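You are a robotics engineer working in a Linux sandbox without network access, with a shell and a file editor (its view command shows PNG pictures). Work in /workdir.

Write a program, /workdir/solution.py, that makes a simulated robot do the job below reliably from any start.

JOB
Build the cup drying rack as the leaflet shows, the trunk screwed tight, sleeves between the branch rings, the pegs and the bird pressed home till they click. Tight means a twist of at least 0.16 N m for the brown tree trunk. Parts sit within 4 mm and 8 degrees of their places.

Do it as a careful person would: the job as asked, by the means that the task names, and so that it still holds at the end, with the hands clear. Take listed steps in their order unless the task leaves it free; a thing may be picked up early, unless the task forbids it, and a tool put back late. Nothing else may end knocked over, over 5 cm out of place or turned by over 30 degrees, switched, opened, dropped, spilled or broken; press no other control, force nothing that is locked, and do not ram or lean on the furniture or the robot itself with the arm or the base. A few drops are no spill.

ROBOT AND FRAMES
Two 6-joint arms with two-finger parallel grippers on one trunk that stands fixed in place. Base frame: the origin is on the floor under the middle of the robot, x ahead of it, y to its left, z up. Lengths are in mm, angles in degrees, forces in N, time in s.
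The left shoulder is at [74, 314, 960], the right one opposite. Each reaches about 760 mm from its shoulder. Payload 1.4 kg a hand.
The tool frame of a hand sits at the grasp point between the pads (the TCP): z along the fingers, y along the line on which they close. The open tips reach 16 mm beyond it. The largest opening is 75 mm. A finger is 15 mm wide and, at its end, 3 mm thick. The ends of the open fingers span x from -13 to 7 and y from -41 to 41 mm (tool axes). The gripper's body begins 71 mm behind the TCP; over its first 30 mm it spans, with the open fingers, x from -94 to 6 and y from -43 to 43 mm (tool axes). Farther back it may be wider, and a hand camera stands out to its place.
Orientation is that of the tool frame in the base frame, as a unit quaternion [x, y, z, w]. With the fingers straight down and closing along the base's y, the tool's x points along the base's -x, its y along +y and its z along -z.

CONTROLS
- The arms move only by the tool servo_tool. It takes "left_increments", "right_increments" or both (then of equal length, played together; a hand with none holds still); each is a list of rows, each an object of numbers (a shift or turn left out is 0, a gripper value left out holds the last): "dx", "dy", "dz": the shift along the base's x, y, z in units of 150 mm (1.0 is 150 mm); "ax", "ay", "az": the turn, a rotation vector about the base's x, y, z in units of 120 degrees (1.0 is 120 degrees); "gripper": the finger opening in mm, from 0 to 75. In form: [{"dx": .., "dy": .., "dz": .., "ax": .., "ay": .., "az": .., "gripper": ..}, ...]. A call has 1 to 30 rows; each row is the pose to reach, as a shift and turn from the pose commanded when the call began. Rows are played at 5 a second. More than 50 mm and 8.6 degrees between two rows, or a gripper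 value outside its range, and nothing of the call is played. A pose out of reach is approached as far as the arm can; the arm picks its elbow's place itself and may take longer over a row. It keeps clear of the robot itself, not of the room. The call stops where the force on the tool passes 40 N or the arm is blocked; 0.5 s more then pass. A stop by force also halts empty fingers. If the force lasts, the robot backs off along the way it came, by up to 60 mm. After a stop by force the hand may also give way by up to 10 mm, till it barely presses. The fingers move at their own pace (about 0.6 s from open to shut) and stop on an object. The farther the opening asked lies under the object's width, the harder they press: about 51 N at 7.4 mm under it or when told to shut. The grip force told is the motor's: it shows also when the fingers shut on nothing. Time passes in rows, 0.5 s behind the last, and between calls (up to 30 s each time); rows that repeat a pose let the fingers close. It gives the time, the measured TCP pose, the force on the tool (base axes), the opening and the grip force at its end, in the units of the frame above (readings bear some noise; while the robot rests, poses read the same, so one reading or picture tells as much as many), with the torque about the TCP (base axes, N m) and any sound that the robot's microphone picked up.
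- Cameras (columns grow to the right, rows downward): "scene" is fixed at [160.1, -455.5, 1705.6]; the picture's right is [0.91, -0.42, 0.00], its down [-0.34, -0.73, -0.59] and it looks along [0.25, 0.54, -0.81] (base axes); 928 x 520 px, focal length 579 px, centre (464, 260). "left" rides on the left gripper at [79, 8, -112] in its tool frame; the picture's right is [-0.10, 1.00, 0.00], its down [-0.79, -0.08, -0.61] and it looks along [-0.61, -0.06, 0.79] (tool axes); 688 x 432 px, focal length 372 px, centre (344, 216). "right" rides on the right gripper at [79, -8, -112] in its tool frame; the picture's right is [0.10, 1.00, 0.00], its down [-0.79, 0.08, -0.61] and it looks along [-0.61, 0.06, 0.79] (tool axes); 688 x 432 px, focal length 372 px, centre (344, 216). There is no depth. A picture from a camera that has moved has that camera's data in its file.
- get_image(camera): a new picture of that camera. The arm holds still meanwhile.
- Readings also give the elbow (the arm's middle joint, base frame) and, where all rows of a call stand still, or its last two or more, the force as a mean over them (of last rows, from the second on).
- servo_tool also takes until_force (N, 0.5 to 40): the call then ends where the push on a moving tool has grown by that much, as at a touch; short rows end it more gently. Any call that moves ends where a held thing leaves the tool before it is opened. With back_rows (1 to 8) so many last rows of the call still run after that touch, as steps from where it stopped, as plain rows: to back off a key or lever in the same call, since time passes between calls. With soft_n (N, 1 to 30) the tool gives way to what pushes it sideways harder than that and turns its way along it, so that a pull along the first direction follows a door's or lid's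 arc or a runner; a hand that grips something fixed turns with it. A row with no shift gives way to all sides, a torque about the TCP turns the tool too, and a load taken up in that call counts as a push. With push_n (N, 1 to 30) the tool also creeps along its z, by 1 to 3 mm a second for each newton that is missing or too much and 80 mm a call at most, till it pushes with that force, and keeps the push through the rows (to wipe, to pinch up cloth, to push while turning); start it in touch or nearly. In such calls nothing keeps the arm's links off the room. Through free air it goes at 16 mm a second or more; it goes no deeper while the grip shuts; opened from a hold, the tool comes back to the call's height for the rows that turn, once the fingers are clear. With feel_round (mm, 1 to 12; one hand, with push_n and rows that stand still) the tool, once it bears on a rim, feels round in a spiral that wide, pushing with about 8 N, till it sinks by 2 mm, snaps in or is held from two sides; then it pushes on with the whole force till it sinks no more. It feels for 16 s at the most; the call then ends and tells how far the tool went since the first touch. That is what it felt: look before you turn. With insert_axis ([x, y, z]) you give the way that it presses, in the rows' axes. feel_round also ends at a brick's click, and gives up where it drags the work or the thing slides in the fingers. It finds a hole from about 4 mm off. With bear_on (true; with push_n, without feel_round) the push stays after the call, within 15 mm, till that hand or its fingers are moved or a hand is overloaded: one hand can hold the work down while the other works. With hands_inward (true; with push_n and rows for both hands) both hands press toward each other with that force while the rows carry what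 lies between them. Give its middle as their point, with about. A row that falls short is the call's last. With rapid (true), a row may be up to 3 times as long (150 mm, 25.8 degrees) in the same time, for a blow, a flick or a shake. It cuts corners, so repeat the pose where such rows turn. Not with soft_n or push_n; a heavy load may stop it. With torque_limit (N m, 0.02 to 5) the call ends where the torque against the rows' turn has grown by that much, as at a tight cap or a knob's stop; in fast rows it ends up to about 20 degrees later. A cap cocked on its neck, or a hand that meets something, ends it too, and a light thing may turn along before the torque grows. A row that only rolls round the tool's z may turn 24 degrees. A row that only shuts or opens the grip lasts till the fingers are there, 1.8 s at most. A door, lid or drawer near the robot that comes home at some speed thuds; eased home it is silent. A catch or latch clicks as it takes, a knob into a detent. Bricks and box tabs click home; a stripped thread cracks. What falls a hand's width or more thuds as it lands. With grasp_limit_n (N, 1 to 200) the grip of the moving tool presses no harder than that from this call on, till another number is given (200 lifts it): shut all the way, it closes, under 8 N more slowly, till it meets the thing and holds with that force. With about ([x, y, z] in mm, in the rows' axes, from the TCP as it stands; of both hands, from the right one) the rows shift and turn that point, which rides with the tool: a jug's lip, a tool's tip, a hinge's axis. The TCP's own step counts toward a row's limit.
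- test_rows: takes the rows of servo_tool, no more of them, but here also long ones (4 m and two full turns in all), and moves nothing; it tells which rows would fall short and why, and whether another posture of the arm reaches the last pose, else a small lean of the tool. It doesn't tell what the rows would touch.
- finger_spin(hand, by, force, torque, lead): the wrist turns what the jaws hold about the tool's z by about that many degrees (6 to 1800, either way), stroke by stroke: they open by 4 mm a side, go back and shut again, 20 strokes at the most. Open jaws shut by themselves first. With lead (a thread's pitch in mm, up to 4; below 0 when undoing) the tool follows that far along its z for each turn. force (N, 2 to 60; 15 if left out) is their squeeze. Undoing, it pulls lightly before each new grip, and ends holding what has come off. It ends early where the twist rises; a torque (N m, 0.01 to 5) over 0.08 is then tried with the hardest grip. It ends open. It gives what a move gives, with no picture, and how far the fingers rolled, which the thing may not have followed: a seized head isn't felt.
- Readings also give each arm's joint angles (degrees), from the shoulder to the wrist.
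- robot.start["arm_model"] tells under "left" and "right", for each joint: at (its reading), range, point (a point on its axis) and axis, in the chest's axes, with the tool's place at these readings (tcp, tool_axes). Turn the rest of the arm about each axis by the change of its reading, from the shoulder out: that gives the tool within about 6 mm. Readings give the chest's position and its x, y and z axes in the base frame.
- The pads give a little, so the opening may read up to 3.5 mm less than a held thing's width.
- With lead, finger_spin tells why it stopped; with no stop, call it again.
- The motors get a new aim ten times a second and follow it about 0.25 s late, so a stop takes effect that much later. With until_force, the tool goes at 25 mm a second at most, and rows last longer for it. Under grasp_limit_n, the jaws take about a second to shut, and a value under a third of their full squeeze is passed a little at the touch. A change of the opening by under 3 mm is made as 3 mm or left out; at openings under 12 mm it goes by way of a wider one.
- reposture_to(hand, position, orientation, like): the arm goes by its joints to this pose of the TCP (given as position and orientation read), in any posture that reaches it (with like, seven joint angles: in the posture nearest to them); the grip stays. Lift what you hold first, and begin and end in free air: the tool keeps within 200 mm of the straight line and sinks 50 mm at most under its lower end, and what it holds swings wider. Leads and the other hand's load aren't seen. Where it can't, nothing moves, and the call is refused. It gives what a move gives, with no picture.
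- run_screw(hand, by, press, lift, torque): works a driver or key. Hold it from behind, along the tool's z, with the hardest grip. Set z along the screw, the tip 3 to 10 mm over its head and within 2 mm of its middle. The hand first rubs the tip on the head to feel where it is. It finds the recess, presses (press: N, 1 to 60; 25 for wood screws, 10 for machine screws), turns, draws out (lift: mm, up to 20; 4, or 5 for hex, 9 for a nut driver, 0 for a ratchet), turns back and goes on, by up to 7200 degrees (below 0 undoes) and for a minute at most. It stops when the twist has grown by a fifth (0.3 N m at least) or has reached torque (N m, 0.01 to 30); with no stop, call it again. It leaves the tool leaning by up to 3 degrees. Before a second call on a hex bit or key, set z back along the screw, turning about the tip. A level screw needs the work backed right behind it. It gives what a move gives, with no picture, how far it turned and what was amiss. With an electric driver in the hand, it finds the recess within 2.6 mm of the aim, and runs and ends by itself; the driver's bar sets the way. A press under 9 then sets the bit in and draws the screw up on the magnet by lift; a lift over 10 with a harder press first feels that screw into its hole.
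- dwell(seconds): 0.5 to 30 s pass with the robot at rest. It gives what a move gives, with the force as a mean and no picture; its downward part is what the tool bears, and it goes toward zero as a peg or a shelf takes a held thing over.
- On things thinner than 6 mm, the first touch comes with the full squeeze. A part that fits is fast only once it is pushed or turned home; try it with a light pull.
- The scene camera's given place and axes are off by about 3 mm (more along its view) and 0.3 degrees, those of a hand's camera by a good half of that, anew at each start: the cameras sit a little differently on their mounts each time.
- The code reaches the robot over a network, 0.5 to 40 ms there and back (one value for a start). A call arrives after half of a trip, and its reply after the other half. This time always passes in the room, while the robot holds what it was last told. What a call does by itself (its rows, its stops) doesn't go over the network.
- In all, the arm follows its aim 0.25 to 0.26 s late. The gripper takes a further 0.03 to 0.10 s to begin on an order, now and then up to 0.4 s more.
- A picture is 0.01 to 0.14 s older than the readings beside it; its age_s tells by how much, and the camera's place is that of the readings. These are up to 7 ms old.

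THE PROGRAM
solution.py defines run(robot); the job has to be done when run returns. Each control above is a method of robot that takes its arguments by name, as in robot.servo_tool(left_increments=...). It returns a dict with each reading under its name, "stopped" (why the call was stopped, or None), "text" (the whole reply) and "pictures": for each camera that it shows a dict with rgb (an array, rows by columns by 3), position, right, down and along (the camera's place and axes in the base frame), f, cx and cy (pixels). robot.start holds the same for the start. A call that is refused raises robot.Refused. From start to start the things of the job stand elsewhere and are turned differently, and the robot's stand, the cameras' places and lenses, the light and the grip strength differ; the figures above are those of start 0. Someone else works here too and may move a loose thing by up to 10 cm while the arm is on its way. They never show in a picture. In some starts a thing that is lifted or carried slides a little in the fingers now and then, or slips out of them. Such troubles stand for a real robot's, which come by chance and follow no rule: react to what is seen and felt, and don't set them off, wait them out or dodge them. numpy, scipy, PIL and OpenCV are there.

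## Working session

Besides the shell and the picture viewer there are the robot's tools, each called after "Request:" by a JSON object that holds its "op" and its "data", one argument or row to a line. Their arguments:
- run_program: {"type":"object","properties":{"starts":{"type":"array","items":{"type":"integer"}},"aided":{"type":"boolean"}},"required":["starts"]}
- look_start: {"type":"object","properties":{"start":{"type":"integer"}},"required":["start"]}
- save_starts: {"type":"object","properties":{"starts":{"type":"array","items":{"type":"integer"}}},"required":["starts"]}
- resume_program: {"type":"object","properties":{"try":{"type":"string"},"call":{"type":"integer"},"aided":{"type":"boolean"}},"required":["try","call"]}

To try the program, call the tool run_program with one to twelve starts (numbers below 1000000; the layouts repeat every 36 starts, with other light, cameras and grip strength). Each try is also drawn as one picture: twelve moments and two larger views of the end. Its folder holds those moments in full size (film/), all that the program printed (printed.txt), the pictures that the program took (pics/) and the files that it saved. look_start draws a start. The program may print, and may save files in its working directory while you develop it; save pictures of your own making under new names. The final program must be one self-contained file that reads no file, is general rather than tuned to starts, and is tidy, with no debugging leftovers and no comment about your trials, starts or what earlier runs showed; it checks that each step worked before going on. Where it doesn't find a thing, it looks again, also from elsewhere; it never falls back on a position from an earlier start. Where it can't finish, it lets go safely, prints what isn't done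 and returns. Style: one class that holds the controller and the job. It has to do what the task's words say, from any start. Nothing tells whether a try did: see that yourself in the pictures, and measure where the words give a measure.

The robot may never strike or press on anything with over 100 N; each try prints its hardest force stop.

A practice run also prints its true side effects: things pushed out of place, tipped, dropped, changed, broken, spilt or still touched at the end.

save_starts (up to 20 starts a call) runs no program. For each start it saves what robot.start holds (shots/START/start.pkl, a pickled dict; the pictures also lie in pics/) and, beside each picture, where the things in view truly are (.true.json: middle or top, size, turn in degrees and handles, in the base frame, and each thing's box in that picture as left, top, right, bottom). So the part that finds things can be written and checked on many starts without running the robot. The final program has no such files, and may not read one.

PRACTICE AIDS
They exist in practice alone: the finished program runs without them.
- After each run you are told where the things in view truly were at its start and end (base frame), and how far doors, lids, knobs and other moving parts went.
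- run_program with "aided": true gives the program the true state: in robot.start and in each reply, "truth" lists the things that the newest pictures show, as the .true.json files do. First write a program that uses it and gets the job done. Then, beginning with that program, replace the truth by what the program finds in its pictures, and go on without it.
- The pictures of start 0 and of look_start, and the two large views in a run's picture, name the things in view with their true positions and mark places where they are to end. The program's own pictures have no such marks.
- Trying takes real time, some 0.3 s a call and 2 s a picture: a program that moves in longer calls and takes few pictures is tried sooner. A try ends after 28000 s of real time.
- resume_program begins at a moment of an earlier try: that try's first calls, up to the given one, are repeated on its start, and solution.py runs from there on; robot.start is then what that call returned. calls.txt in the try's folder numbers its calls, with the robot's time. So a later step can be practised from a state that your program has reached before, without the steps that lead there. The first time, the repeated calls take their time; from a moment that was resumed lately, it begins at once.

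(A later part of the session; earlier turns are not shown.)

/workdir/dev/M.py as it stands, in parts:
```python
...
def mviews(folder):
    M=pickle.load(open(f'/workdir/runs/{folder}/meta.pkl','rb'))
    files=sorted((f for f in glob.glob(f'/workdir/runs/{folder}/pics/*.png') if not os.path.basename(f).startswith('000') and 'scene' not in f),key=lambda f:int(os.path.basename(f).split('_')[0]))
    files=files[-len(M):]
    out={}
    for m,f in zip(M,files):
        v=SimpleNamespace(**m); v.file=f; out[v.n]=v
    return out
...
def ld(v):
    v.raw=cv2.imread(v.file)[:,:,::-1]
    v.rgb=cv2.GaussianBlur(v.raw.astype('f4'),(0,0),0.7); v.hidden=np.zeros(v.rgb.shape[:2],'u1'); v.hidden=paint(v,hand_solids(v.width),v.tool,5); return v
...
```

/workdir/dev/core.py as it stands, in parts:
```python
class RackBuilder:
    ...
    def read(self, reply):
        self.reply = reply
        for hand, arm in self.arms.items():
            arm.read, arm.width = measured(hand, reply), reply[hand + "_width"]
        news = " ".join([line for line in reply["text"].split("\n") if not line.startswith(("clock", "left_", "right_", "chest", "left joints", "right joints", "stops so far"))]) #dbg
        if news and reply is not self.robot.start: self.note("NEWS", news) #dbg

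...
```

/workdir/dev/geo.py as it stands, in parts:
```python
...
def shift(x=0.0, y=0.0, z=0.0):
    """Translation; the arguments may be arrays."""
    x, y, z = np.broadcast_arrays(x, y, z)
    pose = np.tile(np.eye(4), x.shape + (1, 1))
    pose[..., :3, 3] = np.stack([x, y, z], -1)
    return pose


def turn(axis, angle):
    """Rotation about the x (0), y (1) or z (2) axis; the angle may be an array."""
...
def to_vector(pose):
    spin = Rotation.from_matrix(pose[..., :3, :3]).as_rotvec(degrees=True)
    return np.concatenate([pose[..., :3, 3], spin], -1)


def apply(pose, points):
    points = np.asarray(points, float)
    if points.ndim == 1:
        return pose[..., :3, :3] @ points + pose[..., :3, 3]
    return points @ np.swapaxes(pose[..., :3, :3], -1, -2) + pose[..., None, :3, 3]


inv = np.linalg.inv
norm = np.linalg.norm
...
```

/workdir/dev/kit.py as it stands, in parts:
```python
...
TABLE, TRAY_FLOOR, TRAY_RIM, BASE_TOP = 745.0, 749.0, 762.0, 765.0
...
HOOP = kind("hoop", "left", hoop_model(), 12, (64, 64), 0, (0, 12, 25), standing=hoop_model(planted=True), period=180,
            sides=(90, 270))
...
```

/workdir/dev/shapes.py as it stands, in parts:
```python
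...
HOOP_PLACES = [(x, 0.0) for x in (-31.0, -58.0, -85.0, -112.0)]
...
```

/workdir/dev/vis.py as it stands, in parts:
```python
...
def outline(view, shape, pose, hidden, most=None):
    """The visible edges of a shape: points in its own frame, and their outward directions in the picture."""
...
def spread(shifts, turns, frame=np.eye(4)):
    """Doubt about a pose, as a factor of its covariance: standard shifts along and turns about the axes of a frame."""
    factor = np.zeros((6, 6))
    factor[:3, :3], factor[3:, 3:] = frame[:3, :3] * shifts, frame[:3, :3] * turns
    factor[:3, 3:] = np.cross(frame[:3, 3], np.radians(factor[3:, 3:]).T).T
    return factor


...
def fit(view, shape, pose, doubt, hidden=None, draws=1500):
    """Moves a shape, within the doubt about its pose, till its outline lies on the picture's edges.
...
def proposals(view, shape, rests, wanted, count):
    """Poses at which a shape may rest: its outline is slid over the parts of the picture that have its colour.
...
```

View /workdir/z.png

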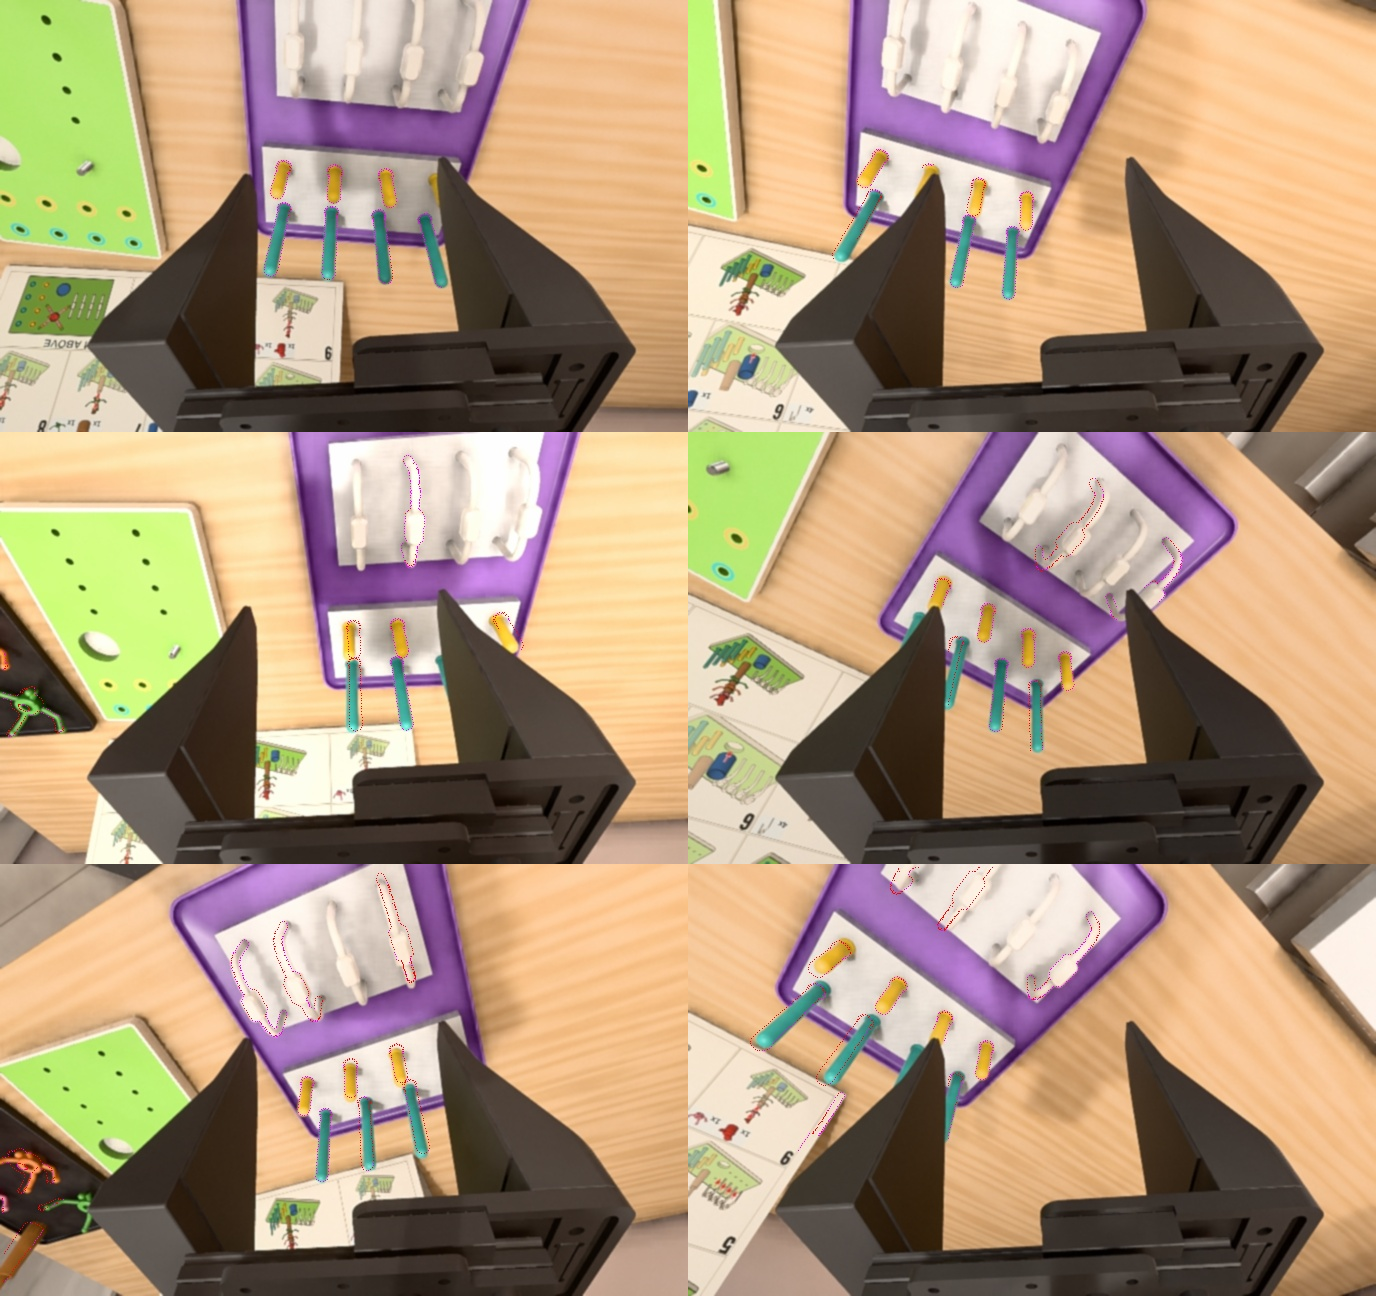

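```bash
cd /workdir/dev; cat vis.py
```

```text
# ---------------------------------------------------------------- pictures

# hue, half width of the hue band (degrees), least saturation
COLOURS = {"lawn": (90, 22, 0.22), "yellow": (49, 11, 0.50), "teal": (173, 24, 0.40), "green": (110, 27, 0.40),
           "orange": (29, 13, 0.55), "brown": (33, 14, 0.52), "pink": (346, 22, 0.22), "red": (4, 14, 0.55),
           "blue": (209, 18, 0.45), "purple": (274, 24, 0.25)}
SWELL = 0.4  # pixels by which blur may swell an outline


def ramp(value, low, high):
    return np.clip((value - low) / (high - low), 0, 1)


def likeness(rgb, colour):
    """How much each pixel of a float picture looks like a named colour, from 0 to 1."""
    hue, saturation, value = np.moveaxis(cv2.cvtColor(rgb, cv2.COLOR_RGB2HSV), -1, 0)
    if colour == "white":
        return ramp(saturation, 0.50, 0.35) * ramp(value, 35, 60)
    if colour == "black":
        return ramp(value / np.percentile(value, 92), 0.36, 0.26)
    middle, width, least = COLOURS[colour]
    return (ramp(np.abs(wrap(hue - middle)), width + 4, width - 4)
            * ramp(saturation, least - 0.08, least + 0.08) * ramp(value, 22, 42))


def make_view(picture, pose):
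    rgb = cv2.GaussianBlur(np.asarray(picture["rgb"], np.float32), (0, 0), 0.7)
    return SimpleNamespace(rgb=rgb, pose=pose, f=picture["f"], centre=np.array([picture["cx"], picture["cy"]]) - 0.5,
                           hidden=np.zeros(rgb.shape[:2], np.uint8))


def pixels(view, seen):
    """Pixels of points that are given in the camera's frame."""
    return view.centre + view.f * seen[..., :2] / np.maximum(seen[..., 2:], 5.0)


def project(view, points):
    return pixels(view, apply(inv(view.pose), points))


def on_level(view, pixel, z):
    """Where the rays through pixels meet the level at height z."""
    pixel = np.asarray(pixel, float)
    ray = np.concatenate([(pixel - view.centre) / view.f, np.ones(pixel.shape[:-1] + (1,))], -1) @ view.pose[:3, :3].T
    return view.pose[:3, 3] + ray * (z - view.pose[2, 3]) / np.minimum(ray[..., 2:], -1e-3)


def paint(view, solids, pose, grow=0):
    """Mask of the pixels that solids cover."""
    mask = np.zeros(view.rgb.shape[:2], np.uint8)
    to_camera = inv(view.pose) @ pose
    for solid in solids:
        seen = apply(to_camera, solid)
        if seen[:, 2].max() > 10:
            cv2.fillConvexPoly(mask, cv2.convexHull(np.round(8 * pixels(view, seen)).astype(np.int32)), 1, shift=3)
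    return cv2.dilate(mask, np.ones((2 * grow + 1, 2 * grow + 1), np.uint8)) if grow else mask


def pick_out(mask, pixel, outside):
    col, row = np.round(pixel).astype(int).T
    inside = (col >= 2) & (row >= 2) & (col < mask.shape[1] - 2) & (row < mask.shape[0] - 2)
    return np.where(inside, mask[np.where(inside, row, 0), np.where(inside, col, 0)], outside)


def outline(view, shape, pose, hidden, most=None):
    """The visible edges of a shape: points in its own frame, and their outward directions in the picture."""
    to_camera = inv(view.pose) @ pose
    points, normals = [np.empty((0, 3))], [np.empty((0, 2))]
    for solid in shape.solids:
        seen = apply(to_camera, solid)
        if seen[:, 2].min() < 15:
            continue
        flat = pixels(view, seen)
        hull = cv2.convexHull(flat.astype(np.float32), returnPoints=False).ravel()
        following = np.roll(hull, -1)
        side = flat[following] - flat[hull]
        length = norm(side, axis=1) + 1e-9
        ends = np.cumsum(length)
        along = np.arange(1.0, ends[-1], max(2.5, ends[-1] / 200))
        k = np.searchsorted(ends, along)
        part = (1 - (ends[k] - along) / length[k])[:, None]
        points.append(solid[hull[k]] * (1 - part) + solid[following[k]] * part)
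        normals.append(np.column_stack([side[k, 1], -side[k, 0]]) / length[k, None])
    points, normals = np.vstack(points), np.vstack(normals)
    if shape.solids:
        free = pick_out(paint(view, shape.solids, pose), pixels(view, apply(to_camera, points)) + 2.2 * normals, 1) == 0
        points, normals = points[free], normals[free]
    if len(shape.marks):
        spots, ways = shape.marks[:, :3], shape.marks[:, 3:]
        flat = pixels(view, apply(to_camera, spots))
        side = pixels(view, apply(to_camera, spots + 0.1 * np.cross(Z, ways))) - flat
        across = np.column_stack([side[:, 1], -side[:, 0]]) / (norm(side, axis=1, keepdims=True) + 1e-9)
        across *= np.sign(((pixels(view, apply(to_camera, spots + 0.1 * ways)) - flat) * across).sum(1))[:, None]
        points, normals = np.vstack([points, spots]), np.vstack([normals, across])
    if hidden is None:
        return points[::1 + len(points) // most], normals[::1 + len(points) // most]
    seen = apply(to_camera, points)
    free = (pick_out(hidden, pixels(view, seen), 1) == 0) & (seen[:, 2] > 15)
    return points[free], normals[free]


def find_edges(view, flat, normals, reach, colours, keep):
    """The likeliest edges along each normal, of that point's colour: their offsets in pixels and their weights."""
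    steps = np.arange(-reach - 6, reach + 3.01, 0.5)
    grid = (flat[:, None] + steps[None, :, None] * normals[:, None]).astype(np.float32)
    side = np.column_stack([normals[:, 1], -normals[:, 0]]).astype(np.float32)[:, None]
    rgb = sum(cv2.remap(view.rgb, grid + k * side, None, cv2.INTER_LINEAR, borderMode=cv2.BORDER_REPLICATE)
              for k in (-1, 0, 1)) / 3

    def at(values, distance):
        """Values that many pixels outside each candidate edge."""
        return np.roll(values, -int(2 * distance), axis=1)[:, 12:-6]

    before, here, after = (norm(at(rgb, k + 1) - at(rgb, k - 1), axis=-1) for k in (-0.5, 0, 0.5))
    like = sum(likeness(rgb, colour) * (colours == colour)[:, None] for colour in np.unique(colours))
    colour, contrast = colours[0], here / (at(rgb, 0).mean(-1) + 25)
    # Towards its outline a glossy part takes on the tint of what is near it.
    inner, outer = np.max([at(like, -1.5), at(like, -2.5), 0.8 * at(like, -4), 0.6 * at(like, -6)], axis=0), at(like, 2.5)
    if colour == "teal":  # between the fingers it looks black
        inner = np.maximum(inner, 0.8 * ramp(at(rgb, -2.5).max(-1), 36, 26))
    if colour == "white":
        pale = rgb.min(-1) / (rgb.max(-1) + 5)
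        inner, outer = np.maximum(inner, ramp(at(pale, -2) - at(pale, 2), 0.05, 0.15)), 0.0
    weight = ((here >= before) & (here > after)) * contrast ** 2 / (contrast ** 2 + 0.09 ** 2) * inner * (1 - 0.5 * outer)
    offset = steps[12:-6] + 0.25 * (before - after) / np.minimum(before - 2 * here + after, -1e-6)
    best = np.argsort(-weight, axis=1)[:, :keep]
    return np.take_along_axis(offset, best, 1), np.take_along_axis(weight, best, 1)


def spread(shifts, turns, frame=np.eye(4)):
    """Doubt about a pose, as a factor of its covariance: standard shifts along and turns about the axes of a frame."""
    factor = np.zeros((6, 6))
    factor[:3, :3], factor[3:, 3:] = frame[:3, :3] * shifts, frame[:3, :3] * turns
    factor[:3, 3:] = np.cross(frame[:3, 3], np.radians(factor[3:, 3:]).T).T
    return factor


def summed(*doubts):
    both = np.hstack(doubts)
    return np.linalg.cholesky(both @ both.T + 1e-9 * np.eye(6))


def rarity(normals):
    """Weights, one in all, under which the ends of a long outline count for nearly as much as its sides."""
    weights = 1 / np.sqrt((normals @ normals.T > 0.92).sum(1))
    return weights / weights.sum()


def best_guess(slope, offset, weight, range_px, draws):
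    """The state that brings most of an outline onto edges. Each round draws its guesses like the best of the last."""
    slope, offset, weight = (np.float32(values) for values in (slope, offset, weight))
    dice, size = np.random.default_rng(0), slope.shape[1]
    trials = 1.3 * dice.standard_normal((draws, size))
    trials[0] = 0
    for width in np.geomspace(max(1.5, range_px / 3), 1.2, 4):
        miss = (np.float32(trials) @ slope.T)[..., None] - offset
        score = (weight * np.exp(-0.5 * (miss / np.float32(width)) ** 2)).max(-1).sum(-1) - 0.005 * (trials ** 2).sum(1)
        best = trials[np.argsort(-score)[:24]]
        factor = np.linalg.cholesky(0.5 * np.cov(best.T) + 0.002 * np.eye(size))
        trials = np.vstack([best, best[dice.integers(12, size=draws // 2)] + dice.standard_normal((draws // 2, size)) @ factor.T])
    return best[0]


def fit(view, shape, pose, doubt, hidden=None, draws=1500):
    """Moves a shape, within the doubt about its pose, till its outline lies on the picture's edges.

    Gives the pose, the share of the outline that found an edge, the number of such points and the doubt left.
    """
    hidden = view.hidden if hidden is None else hidden
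    result = SimpleNamespace(pose=pose, share=0.0, score=0.0, count=0, doubt=doubt, swell=0.0)
    doubt = np.column_stack([doubt, np.zeros(6)])  # the last unknown is how far blur swells the outline
    state, size = np.zeros(doubt.shape[1]), doubt.shape[1]
    for stage, widths in enumerate(((2.0, 1.5), (1.5, 1.0, 0.8), (0.8, 0.6, 0.6))):
        now = pose @ to_pose(doubt @ state)
        outlines = [outline(view, piece, now, hidden) for piece in [shape] + shape.insets]
        points, normals = map(np.vstack, zip(*outlines))
        if len(points) < 12:
            return result
        colours = np.repeat([piece.colour for piece in [shape] + shape.insets], [len(some) for some, _ in outlines])
        nearby = inv(view.pose) @ pose @ to_pose((state + 0.01 * np.vstack([np.zeros(size), np.eye(size)])) @ doubt.T)
        flats = pixels(view, apply(nearby, points))
        slope = ((flats[1:] - flats[0]) * normals).sum(-1).T / 0.01
        range_px = np.median(norm(slope, axis=1))
        reach = int(np.clip(3 * range_px, 4, 30)) if stage == 0 else 4
        slope[:, -1] = SWELL
        offset, weight = find_edges(view, flats[0] + SWELL * state[-1] * normals, normals, reach, colours, 6 if stage == 0 else 3)
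        step = np.zeros(size)
        if stage == 0 and range_px > 0.7:
            some = slice(None, None, 1 + len(points) // 160)
            step = best_guess(slope[some], offset[some], weight[some] * rarity(normals[some])[:, None], range_px, draws)
        for width in widths:
            miss = offset - (slope @ step)[:, None]
            trust = weight * np.exp(-0.25 * (miss / width) ** 2)
            best = np.arange(len(miss)), trust.argmax(1)
            weights = trust[best] * min(1.0, 150 / len(points))
            normal = slope.T @ (slope * weights[:, None]) + np.eye(size)
            step = np.linalg.solve(normal, slope.T @ (weights * offset[best]) - state)
        state = state + step
    found = (weight * (np.abs(offset - (slope @ step)[:, None]) < 1.2)).max(1) > 0.3
    return SimpleNamespace(pose=pose @ to_pose(doubt @ state), share=found.mean(), count=int(found.sum()),
                           score=found @ rarity(normals),
                           doubt=doubt[:, :-1] @ np.linalg.cholesky(inv(normal)[:-1, :-1]), swell=SWELL * state[-1])


def proposals(view, shape, rests, wanted, count):
    """Poses at which a shape may rest: its outline is slid over the parts of the picture that have its colour.

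    rests are the ways of resting, as poses over the origin; wanted tells which places count.
    """
    like = likeness(view.rgb, shape.colour) * (view.hidden == 0)
    soft = cv2.GaussianBlur(view.rgb, (0, 0), 0.8)
    level = soft.mean(-1, keepdims=True) + 25
    slopes = [cv2.Sobel(soft, cv2.CV_32F, 1 - k, k) / (4 * level) for k in (0, 1)]
    edges = np.stack([norm(np.cos(a) * slopes[0] + np.sin(a) * slopes[1], axis=-1) for a in np.arange(8) * np.pi / 8])
    edges = np.where(view.hidden, 0.3, edges ** 2 / (edges ** 2 + 0.12 ** 2)).astype(np.float32)
    like = np.where(view.hidden, 1.0, like).astype(np.float32)
    size = np.array(like.shape[::-1])
    slides = np.stack(np.meshgrid(*[np.arange(-24, 25, 2)] * 2), -1).reshape(-1, 2)
    cells = cv2.resize(like * (view.hidden == 0), tuple(size // 40), interpolation=cv2.INTER_AREA)
    middle, found = shape.points.mean(0), []
    for cell in np.argwhere(cells > 0.02):
        seed = (cell[::-1] + 0.5) * size / (size // 40)
        for rest in rests:
            centre = apply(rest, middle)
            places = on_level(view, seed + slides, centre[2]) - centre
            if not wanted(places[len(slides) // 2] + centre):
                continue
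            pose = shift(*places[len(slides) // 2]) @ rest
            points, normals = outline(view, shape, pose, None, 70)
            if len(points) < 20:
                continue
            flat = project(view, apply(pose, points))
            way = np.round(np.arctan2(normals[:, 1], normals[:, 0]) * 8 / np.pi).astype(int) % 8
            on, within, without = (np.round(flat + k * normals + slides[:, None]).astype(int) for k in (0, -2.5, 3))
            inside = ((on > 3) & (on < size - 4)).all(-1)
            on, within, without = (np.clip(spots, 0, size - 1) for spots in (on, within, without))
            score = edges[way, on[..., 1], on[..., 0]] * like[within[..., 1], within[..., 0]]
            if shape.colour != "white":
                score *= 1 - 0.5 * like[without[..., 1], without[..., 0]]
            score = np.where(inside, score, 0.15).mean(1)
            found.append((score.max(), shift(*places[score.argmax()]) @ rest))
    chosen = []
    for score, pose in sorted(found, key=lambda entry: -entry[0]):
        if score > 0.25 and len(chosen) < count and all(
                norm(to_vector(inv(pose) @ other) * (1, 1, 1, 0.3, 0.3, 0.3)) > 8 for other in chosen):
            chosen.append(pose)
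    return chosen


def top_down(view, values, z, xs, ys):
    """A map of picture values on the level z; 0 where that is hidden or out of view."""
    grid = np.stack([*np.meshgrid(xs, ys), np.full((len(ys), len(xs)), z)], -1)
    flat = project(view, grid).astype(np.float32)
    return cv2.remap(np.where(view.hidden, 0, values).astype(np.float32), flat, None, cv2.INTER_LINEAR)


def best_rectangle(chart, xs, ys, half, yaws):
    """The place and yaw at which a rectangle covers the largest sum of a map."""
    cell, best = xs[1] - xs[0], (-np.inf, None)
    span = np.arange(-int(norm(half) / cell) - 1, int(norm(half) / cell) + 2) * cell
    grid = np.stack([*np.meshgrid(span, span), np.zeros((len(span),) * 2)], -1)
    for yaw in yaws:
        inside = ramp(half - np.abs(apply(turn(2, -yaw), grid)[..., :2]), -cell / 2, cell / 2).prod(-1)
        _, score, _, (col, row) = cv2.minMaxLoc(cv2.filter2D(chart, -1, inside, borderType=cv2.BORDER_CONSTANT))
        if score > best[0]:
            best = score, shift(xs[col], ys[row]) @ turn(2, yaw)
    return best[0] * cell ** 2 / (4 * half.prod()), best[1]
```

```bash
cd /workdir/dev; cat geo.py shapes.py; cat M.py S.py
```

```text
"""Builds the cup drying rack with two soft arms, guided by the cameras on the hands."""
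import re
from types import SimpleNamespace

import cv2
import numpy as np
from scipy.optimize import least_squares
from scipy.spatial import ConvexHull, cKDTree
from scipy.spatial.transform import Rotation

# ---------------------------------------------------------------- rigid motions (mm, degrees)

X, Y, Z = np.eye(3)


def shift(x=0.0, y=0.0, z=0.0):
    """Translation; the arguments may be arrays."""
    x, y, z = np.broadcast_arrays(x, y, z)
    pose = np.tile(np.eye(4), x.shape + (1, 1))
    pose[..., :3, 3] = np.stack([x, y, z], -1)
    return pose


def turn(axis, angle):
    """Rotation about the x (0), y (1) or z (2) axis; the angle may be an array."""
    angle = np.radians(angle)
    i, j = (axis + 1) % 3, (axis + 2) % 3
    pose = np.tile(np.eye(4), np.shape(angle) + (1, 1))
    pose[..., i, i] = pose[..., j, j] = np.cos(angle)
    pose[..., j, i] = np.sin(angle)
    pose[..., i, j] = -np.sin(angle)
    return pose


def to_pose(vector):
    """Pose from a shift and a rotation vector."""
    vector = np.asarray(vector, float)
    pose = shift(*np.moveaxis(vector[..., :3], -1, 0))
    pose[..., :3, :3] = Rotation.from_rotvec(vector[..., 3:], degrees=True).as_matrix()
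    return pose


def to_vector(pose):
    spin = Rotation.from_matrix(pose[..., :3, :3]).as_rotvec(degrees=True)
    return np.concatenate([pose[..., :3, 3], spin], -1)


def apply(pose, points):
    points = np.asarray(points, float)
    if points.ndim == 1:
        return pose[..., :3, :3] @ points + pose[..., :3, 3]
    return points @ np.swapaxes(pose[..., :3, :3], -1, -2) + pose[..., None, :3, 3]


inv = np.linalg.inv
norm = np.linalg.norm


def wrap(angle, period=360.0):
    return (angle + period / 2) % period - period / 2


def yaw_of(pose):
    return bearing(pose[..., 0])


def bearing(way):
    return np.degrees(np.arctan2(way[..., 1], way[..., 0]))


def lean_of(pose):
    return np.degrees(np.arccos(np.clip(pose[..., 2, 2], -1, 1)))


def upright(pose):
    """The pose with its lean taken out."""
    return shift(*pose[:3, 3]) @ turn(2, yaw_of(pose))


def hand_down(yaw, tilt=0.0):
    """Fingers down, the camera behind them as seen along the yaw, the tips tilted ahead."""
    return turn(2, yaw) @ turn(1, 180.0 - np.asarray(tilt, float))


def between(first, last, fractions):
    """Poses on the straight way from one pose to another."""
    fractions = np.asarray(fractions, float)[:, None]
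    step = to_vector(inv(first) @ last)
    return first @ to_pose(fractions * step)


# ---------------------------------------------------------------- the arms

HANDS = ("left", "right")
OTHER = {"left": "right", "right": "left"}
ARM_FOOT = {"left": np.array([60.0, 300.0, 960.0]), "right": np.array([60.0, -300.0, 960.0])}
SHOULDER, UPPER_ARM, FOREARM, FOREARM_BEND, WRIST = 20.0, 264.0, 252.24, 13.76, 74.0
TCP_OFFSET = np.array([44.0, 0.0, 166.3])
JOINT_LOW = np.array([-148.0, -88.0, 20.0, -88.0, -88.0, -118.0])
JOINT_HIGH = np.array([148.0, 118.0, 175.0, 88.0, 88.0, 118.0])


def forward(hand, joints):
    """Tool pose for joint angles: swing, shoulder, elbow, wrist pitch, wrist yaw, roll."""
    swing, shoulder, elbow, pitch, yaw, roll = np.moveaxis(np.asarray(joints, float), -1, 0)
    return (shift(*ARM_FOOT[hand]) @ turn(2, swing) @ shift(SHOULDER)
            @ turn(1, shoulder) @ shift(z=UPPER_ARM)
            @ turn(1, elbow - FOREARM_BEND) @ shift(z=FOREARM)
            @ turn(1, pitch + FOREARM_BEND) @ shift(z=WRIST)
            @ turn(0, yaw) @ turn(2, roll) @ shift(*TCP_OFFSET))


def inverse(hand, pose):
    """Joint angles for a tool pose; beyond the reach the elbow angle falls under its limit."""
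    wrist = apply(pose, -TCP_OFFSET) - ARM_FOOT[hand]
    swing = np.degrees(np.arctan2(wrist[..., 1], wrist[..., 0]))
    rot = (turn(2, -swing) @ pose)[..., :3, :3]
    yaw = -np.arcsin(np.clip(rot[..., 1, 2], -1, 1))
    total = np.arctan2(rot[..., 0, 2], rot[..., 2, 2]) % (2 * np.pi)
    roll = np.arctan2(rot[..., 1, 0], rot[..., 1, 1])
    out = np.hypot(wrist[..., 0], wrist[..., 1]) - SHOULDER - WRIST * np.sin(total)
    up = wrist[..., 2] - WRIST * np.cos(total)
    cosine = (out ** 2 + up ** 2 - UPPER_ARM ** 2 - FOREARM ** 2) / (2 * UPPER_ARM * FOREARM)
    bend = np.arccos(np.clip(cosine, -1, 1)) - np.maximum(cosine - 1, 0)
    shoulder = np.arctan2(out, up) - np.arctan2(FOREARM * np.sin(bend), UPPER_ARM + FOREARM * np.cos(bend))
    shoulder, bend, total, yaw, roll = map(np.degrees, (shoulder, bend, total, yaw, roll))
    elbow = bend + FOREARM_BEND
    return np.stack([swing, shoulder, elbow, total - shoulder - elbow, yaw, roll], -1)


def joint_room(joints):
    """Degrees left to the nearest joint limit."""
    return np.minimum(joints - JOINT_LOW, JOINT_HIGH - joints).min(-1)


def jacobian(hand, joints, point=(0.0, 0.0, 0.0)):
    """Shift (mm) and turn (degrees) of a point of the tool per degree of each joint."""
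    poses = forward(hand, np.vstack([joints, joints + 0.01 * np.eye(6)]))
    places = apply(poses, point)
    spins = to_vector(poses[1:] @ inv(poses[0]))[:, 3:]
    return np.hstack([places[1:] - places[0], spins]).T / 0.01


def measured(hand, reply):
    """The joint angles that agree best with a reply's joint readings and its tool pose."""
    side = -1 if hand == "left" else 1
    joints = (np.delete(reply[hand + "_joint angles"], 2) - (0, 0, 0, 0, 90, 0)) * (side, 1, 1, 1, side, side)
    pose, guess = shift(*reply[hand + "_position"]), forward(hand, joints)
    pose[:3, :3] = Rotation.from_quat(reply[hand + "_orientation"]).as_matrix()
    weights = np.array([0.4, 0.4, 0.4, 0.6, 0.6, 0.6])
    slopes = jacobian(hand, joints) * weights[:, None]
    error = np.append(pose[:3, 3] - guess[:3, 3], to_vector(pose @ inv(guess))[3:]) * weights
    return joints + np.linalg.solve(slopes.T @ slopes + np.eye(6), slopes.T @ error)


def stepped(hand, first, last, length, angle, least=1):
    """Joint angles on the way from first to last, in steps that shift and turn the tool by no more than that."""
    poses = forward(hand, np.linspace(first, last, 5))
    steps = to_vector(inv(poses[:-1]) @ poses[1:])
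    count = 4 * max(norm(steps[:, :3], axis=1).max() / length, norm(steps[:, 3:], axis=1).max() / angle)
    return np.linspace(first, last, max(least, int(np.ceil(count))) + 1)[1:]


def raised(hand, joints, height, pull):
    """Joint angles with the tool higher and drawn in towards the arm's foot."""
    pose = forward(hand, joints)
    inward = ARM_FOOT[hand][:2] - pose[:2, 3]
    return inverse(hand, shift(*(pull * inward / norm(inward)), height) @ pose)


# ---------------------------------------------------------------- shapes, as unions of convex solids

def circle(radius, z=0.0, x=0.0, y=0.0, count=36):
    angle = np.arange(count) * 2 * np.pi / count
    return np.column_stack([x + radius * np.cos(angle), y + radius * np.sin(angle), np.full(count, float(z))])


def lathe(*profile):
    """Convex solid of revolution from (height, radius) pairs."""
    return np.vstack([circle(radius, z) for z, radius in profile])


def ball(centre, radius, count=140):
    k = np.arange(count) + 0.5
    z = 1 - 2 * k / count
    ring = np.sqrt(1 - z * z)
    return np.asarray(centre) + 1.012 * np.asarray(radius) * np.column_stack(
        [ring * np.cos(2.39996 * k), ring * np.sin(2.39996 * k), z])


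def wire(points, radius):
    return [np.vstack([ball(a, radius, 90), ball(b, radius, 90)]) for a, b in zip(points, points[1:])]


def box(xs, ys, zs):
    return np.array([(x, y, z) for x in xs for y in ys for z in zs], float)


def rim(radius, z=0.0, x=0.0, y=0.0, count=20):
    """Edge of a hole: points, and directions that lead from the material into the hole."""
    return np.hstack([circle(radius, z, x, y, count), -circle(1.0, count=count)])


def ledge(first, last, outward, count):
    return np.hstack([np.linspace(first, last, count), np.tile(outward, (count, 1))])


def cloud(solids, cell=4.0):
    """Points all over the skins of solids."""
    points = [np.empty((0, 3))]
    for solid in solids:
        ends = solid[ConvexHull(solid).simplices]
        points.append(np.linspace(ends[:, 0], ends[:, 1], 24).reshape(-1, 3))
    points = np.vstack(points)
    return points[np.unique(np.round(points / cell), axis=0, return_index=True)[1]]


def model(colour, solids=(), marks=(), insets=()):
    """A shape: its solids, edges marked on it, and small shapes of other colours that belong to it."""
    return SimpleNamespace(colour=colour, solids=list(solids), marks=np.vstack([np.empty((0, 6)), *marks]),
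                           insets=list(insets), points=cloud(solids))


def peg_model(colour, length, pin=11.0, pin_r=3.6, collar_r=7.3, collar=2.5, r=5.95, planted=False):
    solids = [lathe((pin, collar_r), (pin + collar, collar_r)), np.vstack([circle(r, pin), ball((0, 0, length - r), r)])]
    return model(colour, solids + ([] if planted else [lathe((0, pin_r - 0.8), (1.2, pin_r), (pin, pin_r))]))


def trunk_model(foot_r=14.0, grip=14.0, cone_r=10.6, shoulder=80.0, r=5.8, top=172.0):
    return model("brown", [lathe((0, foot_r), (grip, foot_r), (shoulder, cone_r)),
                           lathe((shoulder, r), (top - 1.5, r), (top, r - 1.5))])


def ring_model(colour, reach, elbow=0.75, hub_r=14.0, hub=13.5, root_z=6.2, elbow_z=10.1, tip_z=23.7, r=3.14, tip_r=4.16, hole=6.3):
    solids = [lathe((0, hub_r), (hub, hub_r))]
    for angle in (45, 135, 225, 315):
        path = apply(turn(2, angle), [(hub_r - 1, 0, root_z), (elbow * reach, 0, elbow_z), (reach, 0, tip_z)])
        solids += wire(path, r) + [ball(path[-1], tip_r)]
    return model(colour, solids, [rim(hole, hub)])


def tube_model(colour, r, height, hole, chamfer, edge=0.6):
    wall = lathe((0, r - edge), (edge, r), (height - edge, r), (height, r - edge))
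    return model(colour, [wall], [rim(hole, height - chamfer, count=30)])


def hoop_model(planted=False, r=3.15, bend=18.0, top=62.0, half=6.0, length=11.0, low=54.3, high=70.7, edge=2.7):
    angle = np.radians(np.arange(0, 91, 22.5))
    side = [(0, 35, 11.5 + r)] + [(0, 35 - bend + bend * np.cos(a), top - bend + bend * np.sin(a)) for a in angle]
    path = np.array(side + [(0, -y, z) for _, y, z in side[::-1]])
    low, high = np.array([-half, -length, low]), np.array([half, length, high])
    block = np.vstack([box(*zip(low + cut, high - cut)) for cut in edge * (1 - np.eye(3))])
    pins = [lathe((0, 1.7), (1.5, 2.7), (14, 2.7)) + (0, y, 0) for y in (-35, 35)]
    return model("white", wire(path, r) + [block] + ([] if planted else pins))


def bird_model():
    beak = apply(shift(-12.1, 0, 28) @ turn(1, -90), lathe((0, 2.0), (4, 0.2)))
    tail = apply(shift(7, 0, 20.5) @ turn(1, -18), box((0, 12.6), (-2.9, 2.9), (-2, 2)))
    return model("red", [np.vstack([lathe((0, 11), (14, 11)), ball((0, 0, 15.5), 11.4, 300)]),
                         ball((-5.2, 0, 28.2), 7.1), tail], insets=[model("yellow", [beak])])


def posed(shape, pose):
    """The same shape, described in another frame."""
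    marks = np.hstack([apply(pose, shape.marks[:, :3]), shape.marks[:, 3:] @ pose[:3, :3].T])
    return SimpleNamespace(colour=shape.colour, solids=[apply(pose, solid) for solid in shape.solids], marks=marks,
                           insets=[], points=apply(pose, shape.points))


# The base: origin in the middle of its top, x towards the pegs.
BASE_HALF = np.array([133.0, 88.0])
STUD, WELL, CLEARING = (14.0, 36.0), (14.0, -48.0), (-45.0, 0.0)
YELLOW_HOLES, TEAL_HOLES = ([(x, y) for y in (-60.0, -20.0, 20.0, 60.0)] for x in (70.0, 112.0))
HOOP_PLACES = [(x, 0.0) for x in (-31.0, -58.0, -85.0, -112.0)]
BASE_EDGE = model("lawn", marks=([ledge((-124, 85 * s, 0), (124, 85 * s, 0), (0, s, 0), 50) for s in (-1, 1)]
                                 + [ledge((130 * s, -79, 0), (130 * s, 79, 0), (s, 0, 0), 34) for s in (-1, 1)]))
BASE = model("lawn", marks=([rim(9.8, 0, x, y) for x, y in YELLOW_HOLES + TEAL_HOLES]
                            + [rim(3.1, 0, x, y, 12) for x, _ in HOOP_PLACES for y in (-35, 35)]
                            + [rim(20.5, 0, *WELL, 40), BASE_EDGE.marks]))

# A finger's cross sections: z, x from, x to, inner and outer y beyond half the opening.
FINGER = np.array([(16, -6, 6, 0, 3), (0, -17, 7, 0, 6), (-30, -45, 7.5, 1, 14), (-55, -92, 8, 2, 27),
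                   (-68, -94, 8, 2, 27)], float)


def hand_solids(width):
    """Fingers and gripper body in the tool frame."""
    solids = [box((-94, 9), (-45, 45), (-95, -62))]
    for side in (-1, 1):
        cuts = [box(xs, side * (width / 2 + ys), (z,)) for z, xs, ys in zip(FINGER[:, 0], FINGER[:, 1:3], FINGER[:, 3:])]
        solids += [np.vstack(pair) for pair in zip(cuts, cuts[1:])]
    return solids


CAMERA_AT = {"left": np.array([87.0, 9.0, -123.0]), "right": np.array([87.0, -9.0, -123.0])}


def hand_distance(hand, widths, points, roll=0.0):
    """Distance of points, given in the tool frame, from the fingers, the gripper, the wrist and the camera.

    The fingers count at one opening, or at all openings between two.
    """
    x, y, z = np.moveaxis(points, -1, 0)
    narrow, wide = np.broadcast_to(widths, 2)

    def beyond(value, low, high):
        return np.maximum(np.maximum(low - value, value - high), 0)

    back, front, inner, outer = (np.interp(-z, -FINGER[:, 0], FINGER[:, k]) for k in range(1, 5))
    finger = ((0.7 * np.maximum(back - x, 0) + np.maximum(x - front, 0)) ** 2
              + beyond(np.abs(y), narrow / 2 + inner, wide / 2 + outer) ** 2 + beyond(z, -68, 16) ** 2)
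    body = beyond(x, -94, 8) ** 2 + beyond(y, -43, 43) ** 2 + beyond(z, -101, -66) ** 2
    wrist = beyond(np.hypot(x + 44, y), 0, 36) ** 2 + beyond(z, -275, -101) ** 2
    rod = np.sqrt(beyond(x, -20, 87) ** 2 + y ** 2 + (z + 124) ** 2) - 12
    camera = norm(points - CAMERA_AT[hand], axis=-1) - 21
    motor = norm(points + TCP_OFFSET + apply(turn(2, -roll), 58 * X), axis=-1) - 38
    return np.min([np.sqrt(np.min([finger, body, wrist], axis=0)), rod, camera, motor], axis=0)
import pickle,glob,time,sys,json
exec(''.join(open(f'/workdir/dev/{n}.py').read() for n in ('geo','shapes','vis','kit','dbg')))
ALLK = {s[0].name: s[0] for s in LEAFLET}
def mviews(folder):
    M=pickle.load(open(f'/workdir/runs/{folder}/meta.pkl','rb'))
    files=sorted((f for f in glob.glob(f'/workdir/runs/{folder}/pics/*.png') if not os.path.basename(f).startswith('000') and 'scene' not in f),key=lambda f:int(os.path.basename(f).split('_')[0]))
    files=files[-len(M):]
    out={}
    for m,f in zip(M,files):
        v=SimpleNamespace(**m); v.file=f; out[v.n]=v
    return out
import os
def ld(v):
    v.raw=cv2.imread(v.file)[:,:,::-1]
    v.rgb=cv2.GaussianBlur(v.raw.astype('f4'),(0,0),0.7); v.hidden=np.zeros(v.rgb.shape[:2],'u1'); v.hidden=paint(v,hand_solids(v.width),v.tool,5); return v
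def bgr(v,s=1): return cv2.resize(np.clip(v.rgb,0,255).astype('u1')[:,:,::-1],None,fx=s,fy=s,interpolation=cv2.INTER_AREA)
exec(''.join(open(f'/workdir/dev/{n}.py').read() for n in ('geo','shapes','vis','kit','core','dbg','harness')))
RackBuilder.note=lambda self,*a: print(*a)
RackBuilder.show=lambda *a: None
def state(folder,n):
    B = RackBuilder.__new__(RackBuilder); B.__dict__.update(U_(open(f'/workdir/runs/{folder}/state_{n}.pkl', 'rb')).load()); return B
```

```bash
cd /workdir/dev; cat > h1.py <<'EOF'
exec(open('M.py').read())
V=mviews('047_start103')
true=[(345,417),(342,377),(340,337),(337,297)]
for n in (31,33,35,37,39,41):
    v=ld(V[n]); print('view',n)
    yaws=np.arange(-18,19,9)+90
    for pose in proposals(v,HOOP.standing,shift(z=TRAY_FLOOR)@turn(2,yaws),lambda p:norm(p[:2]-(399,360))<260,10):
        f=fit(v,HOOP.standing,pose,spread((4,4,1),(.7,.7,4.5)))
        whole=len(outline(v,HOOP.standing,f.pose,None,10000)[0])
        print('  ',to_vector(pose)[[0,1,5]].round(),'->',to_vector(f.pose)[[0,1,5]].round(),'%.2f %d/%d sc %.2f'%(f.share,f.count,whole,f.score))
EOF
python3 h1.py; for d in ../runs/04[267]_start*; do echo -n "$(grep -c 'tray 0' <(sed '/FOUND/q' $d/log.txt)) "; done; echo; grep -h FOUND ../runs/04[67]_start*/log.txt | grep -o "'hoo', [0-9]*, [0-9]*, [0-9.]*" | awk '{print $4}' | sort | head -12 | xargs
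```

```text
view 31
   [479. 280.  99.] -> [478. 278.  94.] 0.45 53/118 sc 0.39
   [452. 277.  90.] -> [449. 273.  95.] 0.59 65/124 sc 0.57
   [561. 276.  81.] -> [562. 277.  80.] 0.50 55/112 sc 0.57
   [469. 281.  99.] -> [467. 280.  97.] 0.42 51/122 sc 0.43
   [467. 274.  81.] -> [466. 275.  84.] 0.45 53/125 sc 0.44
   [531. 262.  72.] -> [531. 259.  70.] 0.56 36/121 sc 0.47
   [658. 277.  81.] -> [660. 279.  82.] 0.86 31/94 sc 0.86
   [657. 294. 108.] -> [658. 294. 107.] 0.87 33/108 sc 0.82
   [590. 279.  99.] -> [591. 280.  95.] 0.56 57/103 sc 0.59
   [632. 341.  90.] -> [634. 342.  90.] 0.82 50/98 sc 0.75
view 33
   [467. 439.  90.] -> [469. 439.  92.] 0.59 67/112 sc 0.58
   [467. 390.  90.] -> [467. 391.  88.] 0.50 65/127 sc 0.49
   [474. 443.  99.] -> [475. 440.  91.] 0.58 64/108 sc 0.54
   [484. 436.  81.] -> [484. 434.  77.] 0.48 56/116 sc 0.41
   [469. 430. 108.] -> [466. 429. 106.] 0.52 67/123 sc 0.55
   [475. 286.  99.] -> [474. 287. 101.] 0.44 51/144 sc 0.41
   [534. 279.  72.] -> [537. 279.  71.] 0.76 26/109 sc 0.79
   [523. 444.  99.] -> [522. 444. 102.] 0.46 48/105 sc 0.40
   [339. 428.  81.] -> [338. 425.  87.] 0.66 99/151 sc 0.69
   [459. 433.  72.] -> [466. 438.  72.] 0.50 68/137 sc 0.48
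view 35
   [458. 269.  90.] -> [457. 268.  92.] 0.60 75/124 sc 0.61
   [444. 271.  90.] -> [446. 270.  92.] 0.48 60/125 sc 0.49
   [446. 261. 108.] -> [448. 262. 106.] 0.44 54/124 sc 0.42
   [333. 342.  90.] -> [333. 342.  87.] 0.93 139/149 sc 0.89
   [505. 286.  81.] -> [505. 286.  85.] 0.45 49/106 sc 0.40
   [503. 265.  90.] -> [503. 265.  88.] 0.43 50/117 sc 0.42
   [471. 336.  90.] -> [471. 337.  89.] 0.45 54/120 sc 0.44
   [285. 293.  81.] -> [284. 293.  81.] 0.34 40/111 sc 0.30
   [530. 339.  99.] -> [531. 339.  95.] 0.40 40/102 sc 0.35
   [581. 330.  72.] -> [577. 328.  69.] 0.36 33/110 sc 0.43
view 37
   [336. 427.  90.] -> [335. 426.  87.] 0.86 101/172 sc 0.84
   [181. 462. 108.] -> [180. 460. 103.] 0.49 63/129 sc 0.48
   [182. 466.  81.] -> [180. 465.  88.] 0.48 63/129 sc 0.45
   [182. 476.  72.] -> [183. 478.  67.] 0.36 44/124 sc 0.37
   [335. 419.  72.] -> [336. 423.  80.] 0.69 85/168 sc 0.67
   [332. 436. 108.] -> [334. 429.  93.] 0.75 77/165 sc 0.76
   [489. 339. 108.] -> [489. 339. 108.] 0.44 52/118 sc 0.41
   [460. 267.  90.] -> [464. 258.  85.] 0.41 54/134 sc 0.35
   [479. 424.  99.] -> [479. 422. 100.] 0.29 34/115 sc 0.27
   [451. 370. 108.] -> [455. 372. 112.] 0.40 50/122 sc 0.42
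view 39
   [334. 303.  90.] -> [333. 305.  87.] 0.94 156/165 sc 0.93
   [337. 435.  81.] -> [335. 434.  79.] 0.36 54/151 sc 0.33
   [609. 358.  90.] -> [611. 358.  90.] 0.69 45/101 sc 0.69
   [481. 271.  81.] -> [481. 269.  79.] 0.44 49/109 sc 0.43
   [566. 301.  72.] -> [566. 297.  69.] 0.59 42/90 sc 0.64
   [541. 363.  72.] -> [543. 362.  76.] 0.48 50/104 sc 0.42
   [560. 261.  72.] -> [563. 260.  67.] 0.51 34/96 sc 0.52
   [577. 316.  81.] -> [578. 318.  78.] 0.43 30/98 sc 0.51
   [490. 283.  81.] -> [490. 286.  82.] 0.38 43/110 sc 0.37
   [597. 350.  72.] -> [598. 349.  71.] 0.63 40/94 sc 0.62
view 41
   [334. 426.  90.] -> [334. 425.  87.] 0.70 112/165 sc 0.68
   [460. 425. 108.] -> [461. 425. 108.] 0.52 66/129 sc 0.55
   [535. 445.  99.] -> [539. 443.  95.] 0.55 38/112 sc 0.56
   [475. 439.  90.] -> [470. 437.  95.] 0.43 52/116 sc 0.44
   [448. 279.  90.] -> [447. 276.  94.] 0.46 69/150 sc 0.44
   [635. 355. 108.] -> [635. 348.  95.] 0.84 51/105 sc 0.81
   [457. 428.  72.] -> [464. 431.  72.] 0.44 57/148 sc 0.40
   [483. 282.  99.] -> [481. 282.  99.] 0.39 56/143 sc 0.38
   [507. 439. 108.] -> [505. 441. 111.] 0.41 47/118 sc 0.35
   [636. 344.  90.] -> [639. 345.  90.] 0.92 70/109 sc 0.88
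6 6 6 6 6 10 6 6 6 6 6 6 6 6 8 6 7 6 6 6 6 6 6 6 6 6 9 6 6 6 6 6 6 8 6 6 
0.37 0.41 0.44 0.46 0.47 0.47 0.48 0.48 0.49 0.51 0.53 0.53
```

```bash
cd /workdir/dev; cat > h2.py <<'EOF'
exec(open('M.py').read())
import re
for d in sorted(glob.glob('/workdir/runs/04[67]_start*')):
    T=pickle.load(open(d+'/truth.pkl','rb'))
    hist={}
    for n,tr in T:
        b=[t for t in tr if 'base' in t['name']]
        if not b: continue
        b=b[0]; base=shift(*b['centre'][:2],0)@turn(2,b['yaw'])
        for t in tr:
            if 'hoop' in t['name']:
                p=apply(inv(base),t['centre'])
                if abs(p[1])<6 and abs(p[2]-788)<2 and -120<p[0]<-20:
                    k=int(np.argmin([abs(p[0]-h[0]) for h in HOOP_PLACES]))
                    hist.setdefault(k,[]).append((n,round(p[0]-HOOP_PLACES[k][0],1),t.get('tilt')))
    s=''
    for k in sorted(hist):
        h=hist[k]; ch=[h[0]]+[b for a,b in zip(h,h[1:]) if abs((a[2] or 0)-(b[2] or 0))>1]
        s+=' | '+' '.join('%d:%s/%s'%c for c in ch[-3:])
    print(d[-12:],s)
print([t for t in tr if 'hoop' in t['name']][:1])
EOF
python3 h2.py
```

```text
/046_start39  | 528:0.2/1 | 560:0.0/0 | 584:0.6/0 | 612:-0.2/0
/046_start47  | 586:-1.0/0 | 616:-0.3/0 | 640:-0.3/1 | 667:-1.1/1
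/046_start52  | 459:-0.9/1 | 487:-0.5/1 | 514:-1.0/1 | 540:-0.6/1
/046_start57  | 577:-0.9/1 646:-0.9/0 | 620:-2.2/3 680:-0.1/0 | 646:-0.7/1 | 680:-0.7/0
/046_start70  | 459:1.0/0 | 485:0.5/1 490:-1.7/3 | 518:0.6/1 | 546:1.2/1
/046_start72  | 547:0.4/1 | 582:-0.4/1 | 612:-0.4/2 617:-0.4/0 | 687:0.2/1
/046_start73  | 496:-0.6/1 501:-1.4/3 653:-2.3/5 | 543:-0.2/2 648:2.5/5 | 648:0.1/1
/046_start76  | 490:0.5/1 | 518:0.6/1 | 543:-0.7/1 | 568:0.1/1
/046_start77  | 436:-0.4/1 | 473:0.2/0 | 502:-0.6/0 | 536:-0.0/0
/046_start78  | 429:0.5/1 | 457:-0.1/1 | 482:-0.0/1 | 509:-1.4/1 539:1.5/4
/046_start84  | 461:-0.9/2 | 495:-0.0/0 | 547:0.1/0 | 578:0.1/0
/046_start85  | 536:-0.1/1 | 565:0.0/1 | 595:-0.6/1 | 623:-0.4/1
047_start101  | 444:-0.1/2 449:-0.1/0 | 468:0.7/2 473:-0.0/0 | 494:0.1/1 | 520:0.2/1
047_start102  | 424:-0.9/1 | 462:-0.8/0 | 486:-0.0/1 | 514:-0.7/1
047_start103  | 490:0.5/1 | 525:-0.1/0 | 556:-2.1/4
047_start107  | 456:-0.1/0 | 482:0.6/2 487:-0.1/0 | 515:0.0/0 | 556:0.8/1
/047_start79  | 507:-0.4/1 | 543:-0.8/2 548:0.5/0 | 571:0.1/1 | 606:-0.4/1
/047_start80  | 489:-0.1/0 | 519:0.0/0 | 541:0.1/1 | 572:0.2/0
/047_start90  | 449:-0.2/1 | 479:1.3/2 558:0.5/0 | 504:-0.3/0 | 531:-0.2/0
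/047_start92  | 465:-0.2/1 | 491:-0.3/2 496:-0.3/0 | 523:-0.3/1 | 552:-1.1/1
/047_start95  | 418:-0.1/1 | 445:-0.7/1 | 477:-0.6/0 | 540:-0.5/0
/047_start96  | 448:0.2/1 | 497:2.0/4 | 522:-0.2/1 527:2.6/4 | 546:0.2/0 551:1.6/3
/047_start97  | 440:0.6/0 | 461:0.0/1 466:2.1/3 523:0.0/0 | 486:-0.6/1 | 518:0.2/2 626:-0.4/0
/047_start99  | 461:-0.1/1 | 498:-0.7/0 | 528:-1.4/1 | 553:-0.5/1
[{'name': 'white plate hoop', 'centre': [303.0, -40.0, 788.0], 'size': [12.0, 77.0, 71.0], 'yaw': -138.0, 'tilt': 0, 'foot_top_z': [753.0, 824.0]}]
```

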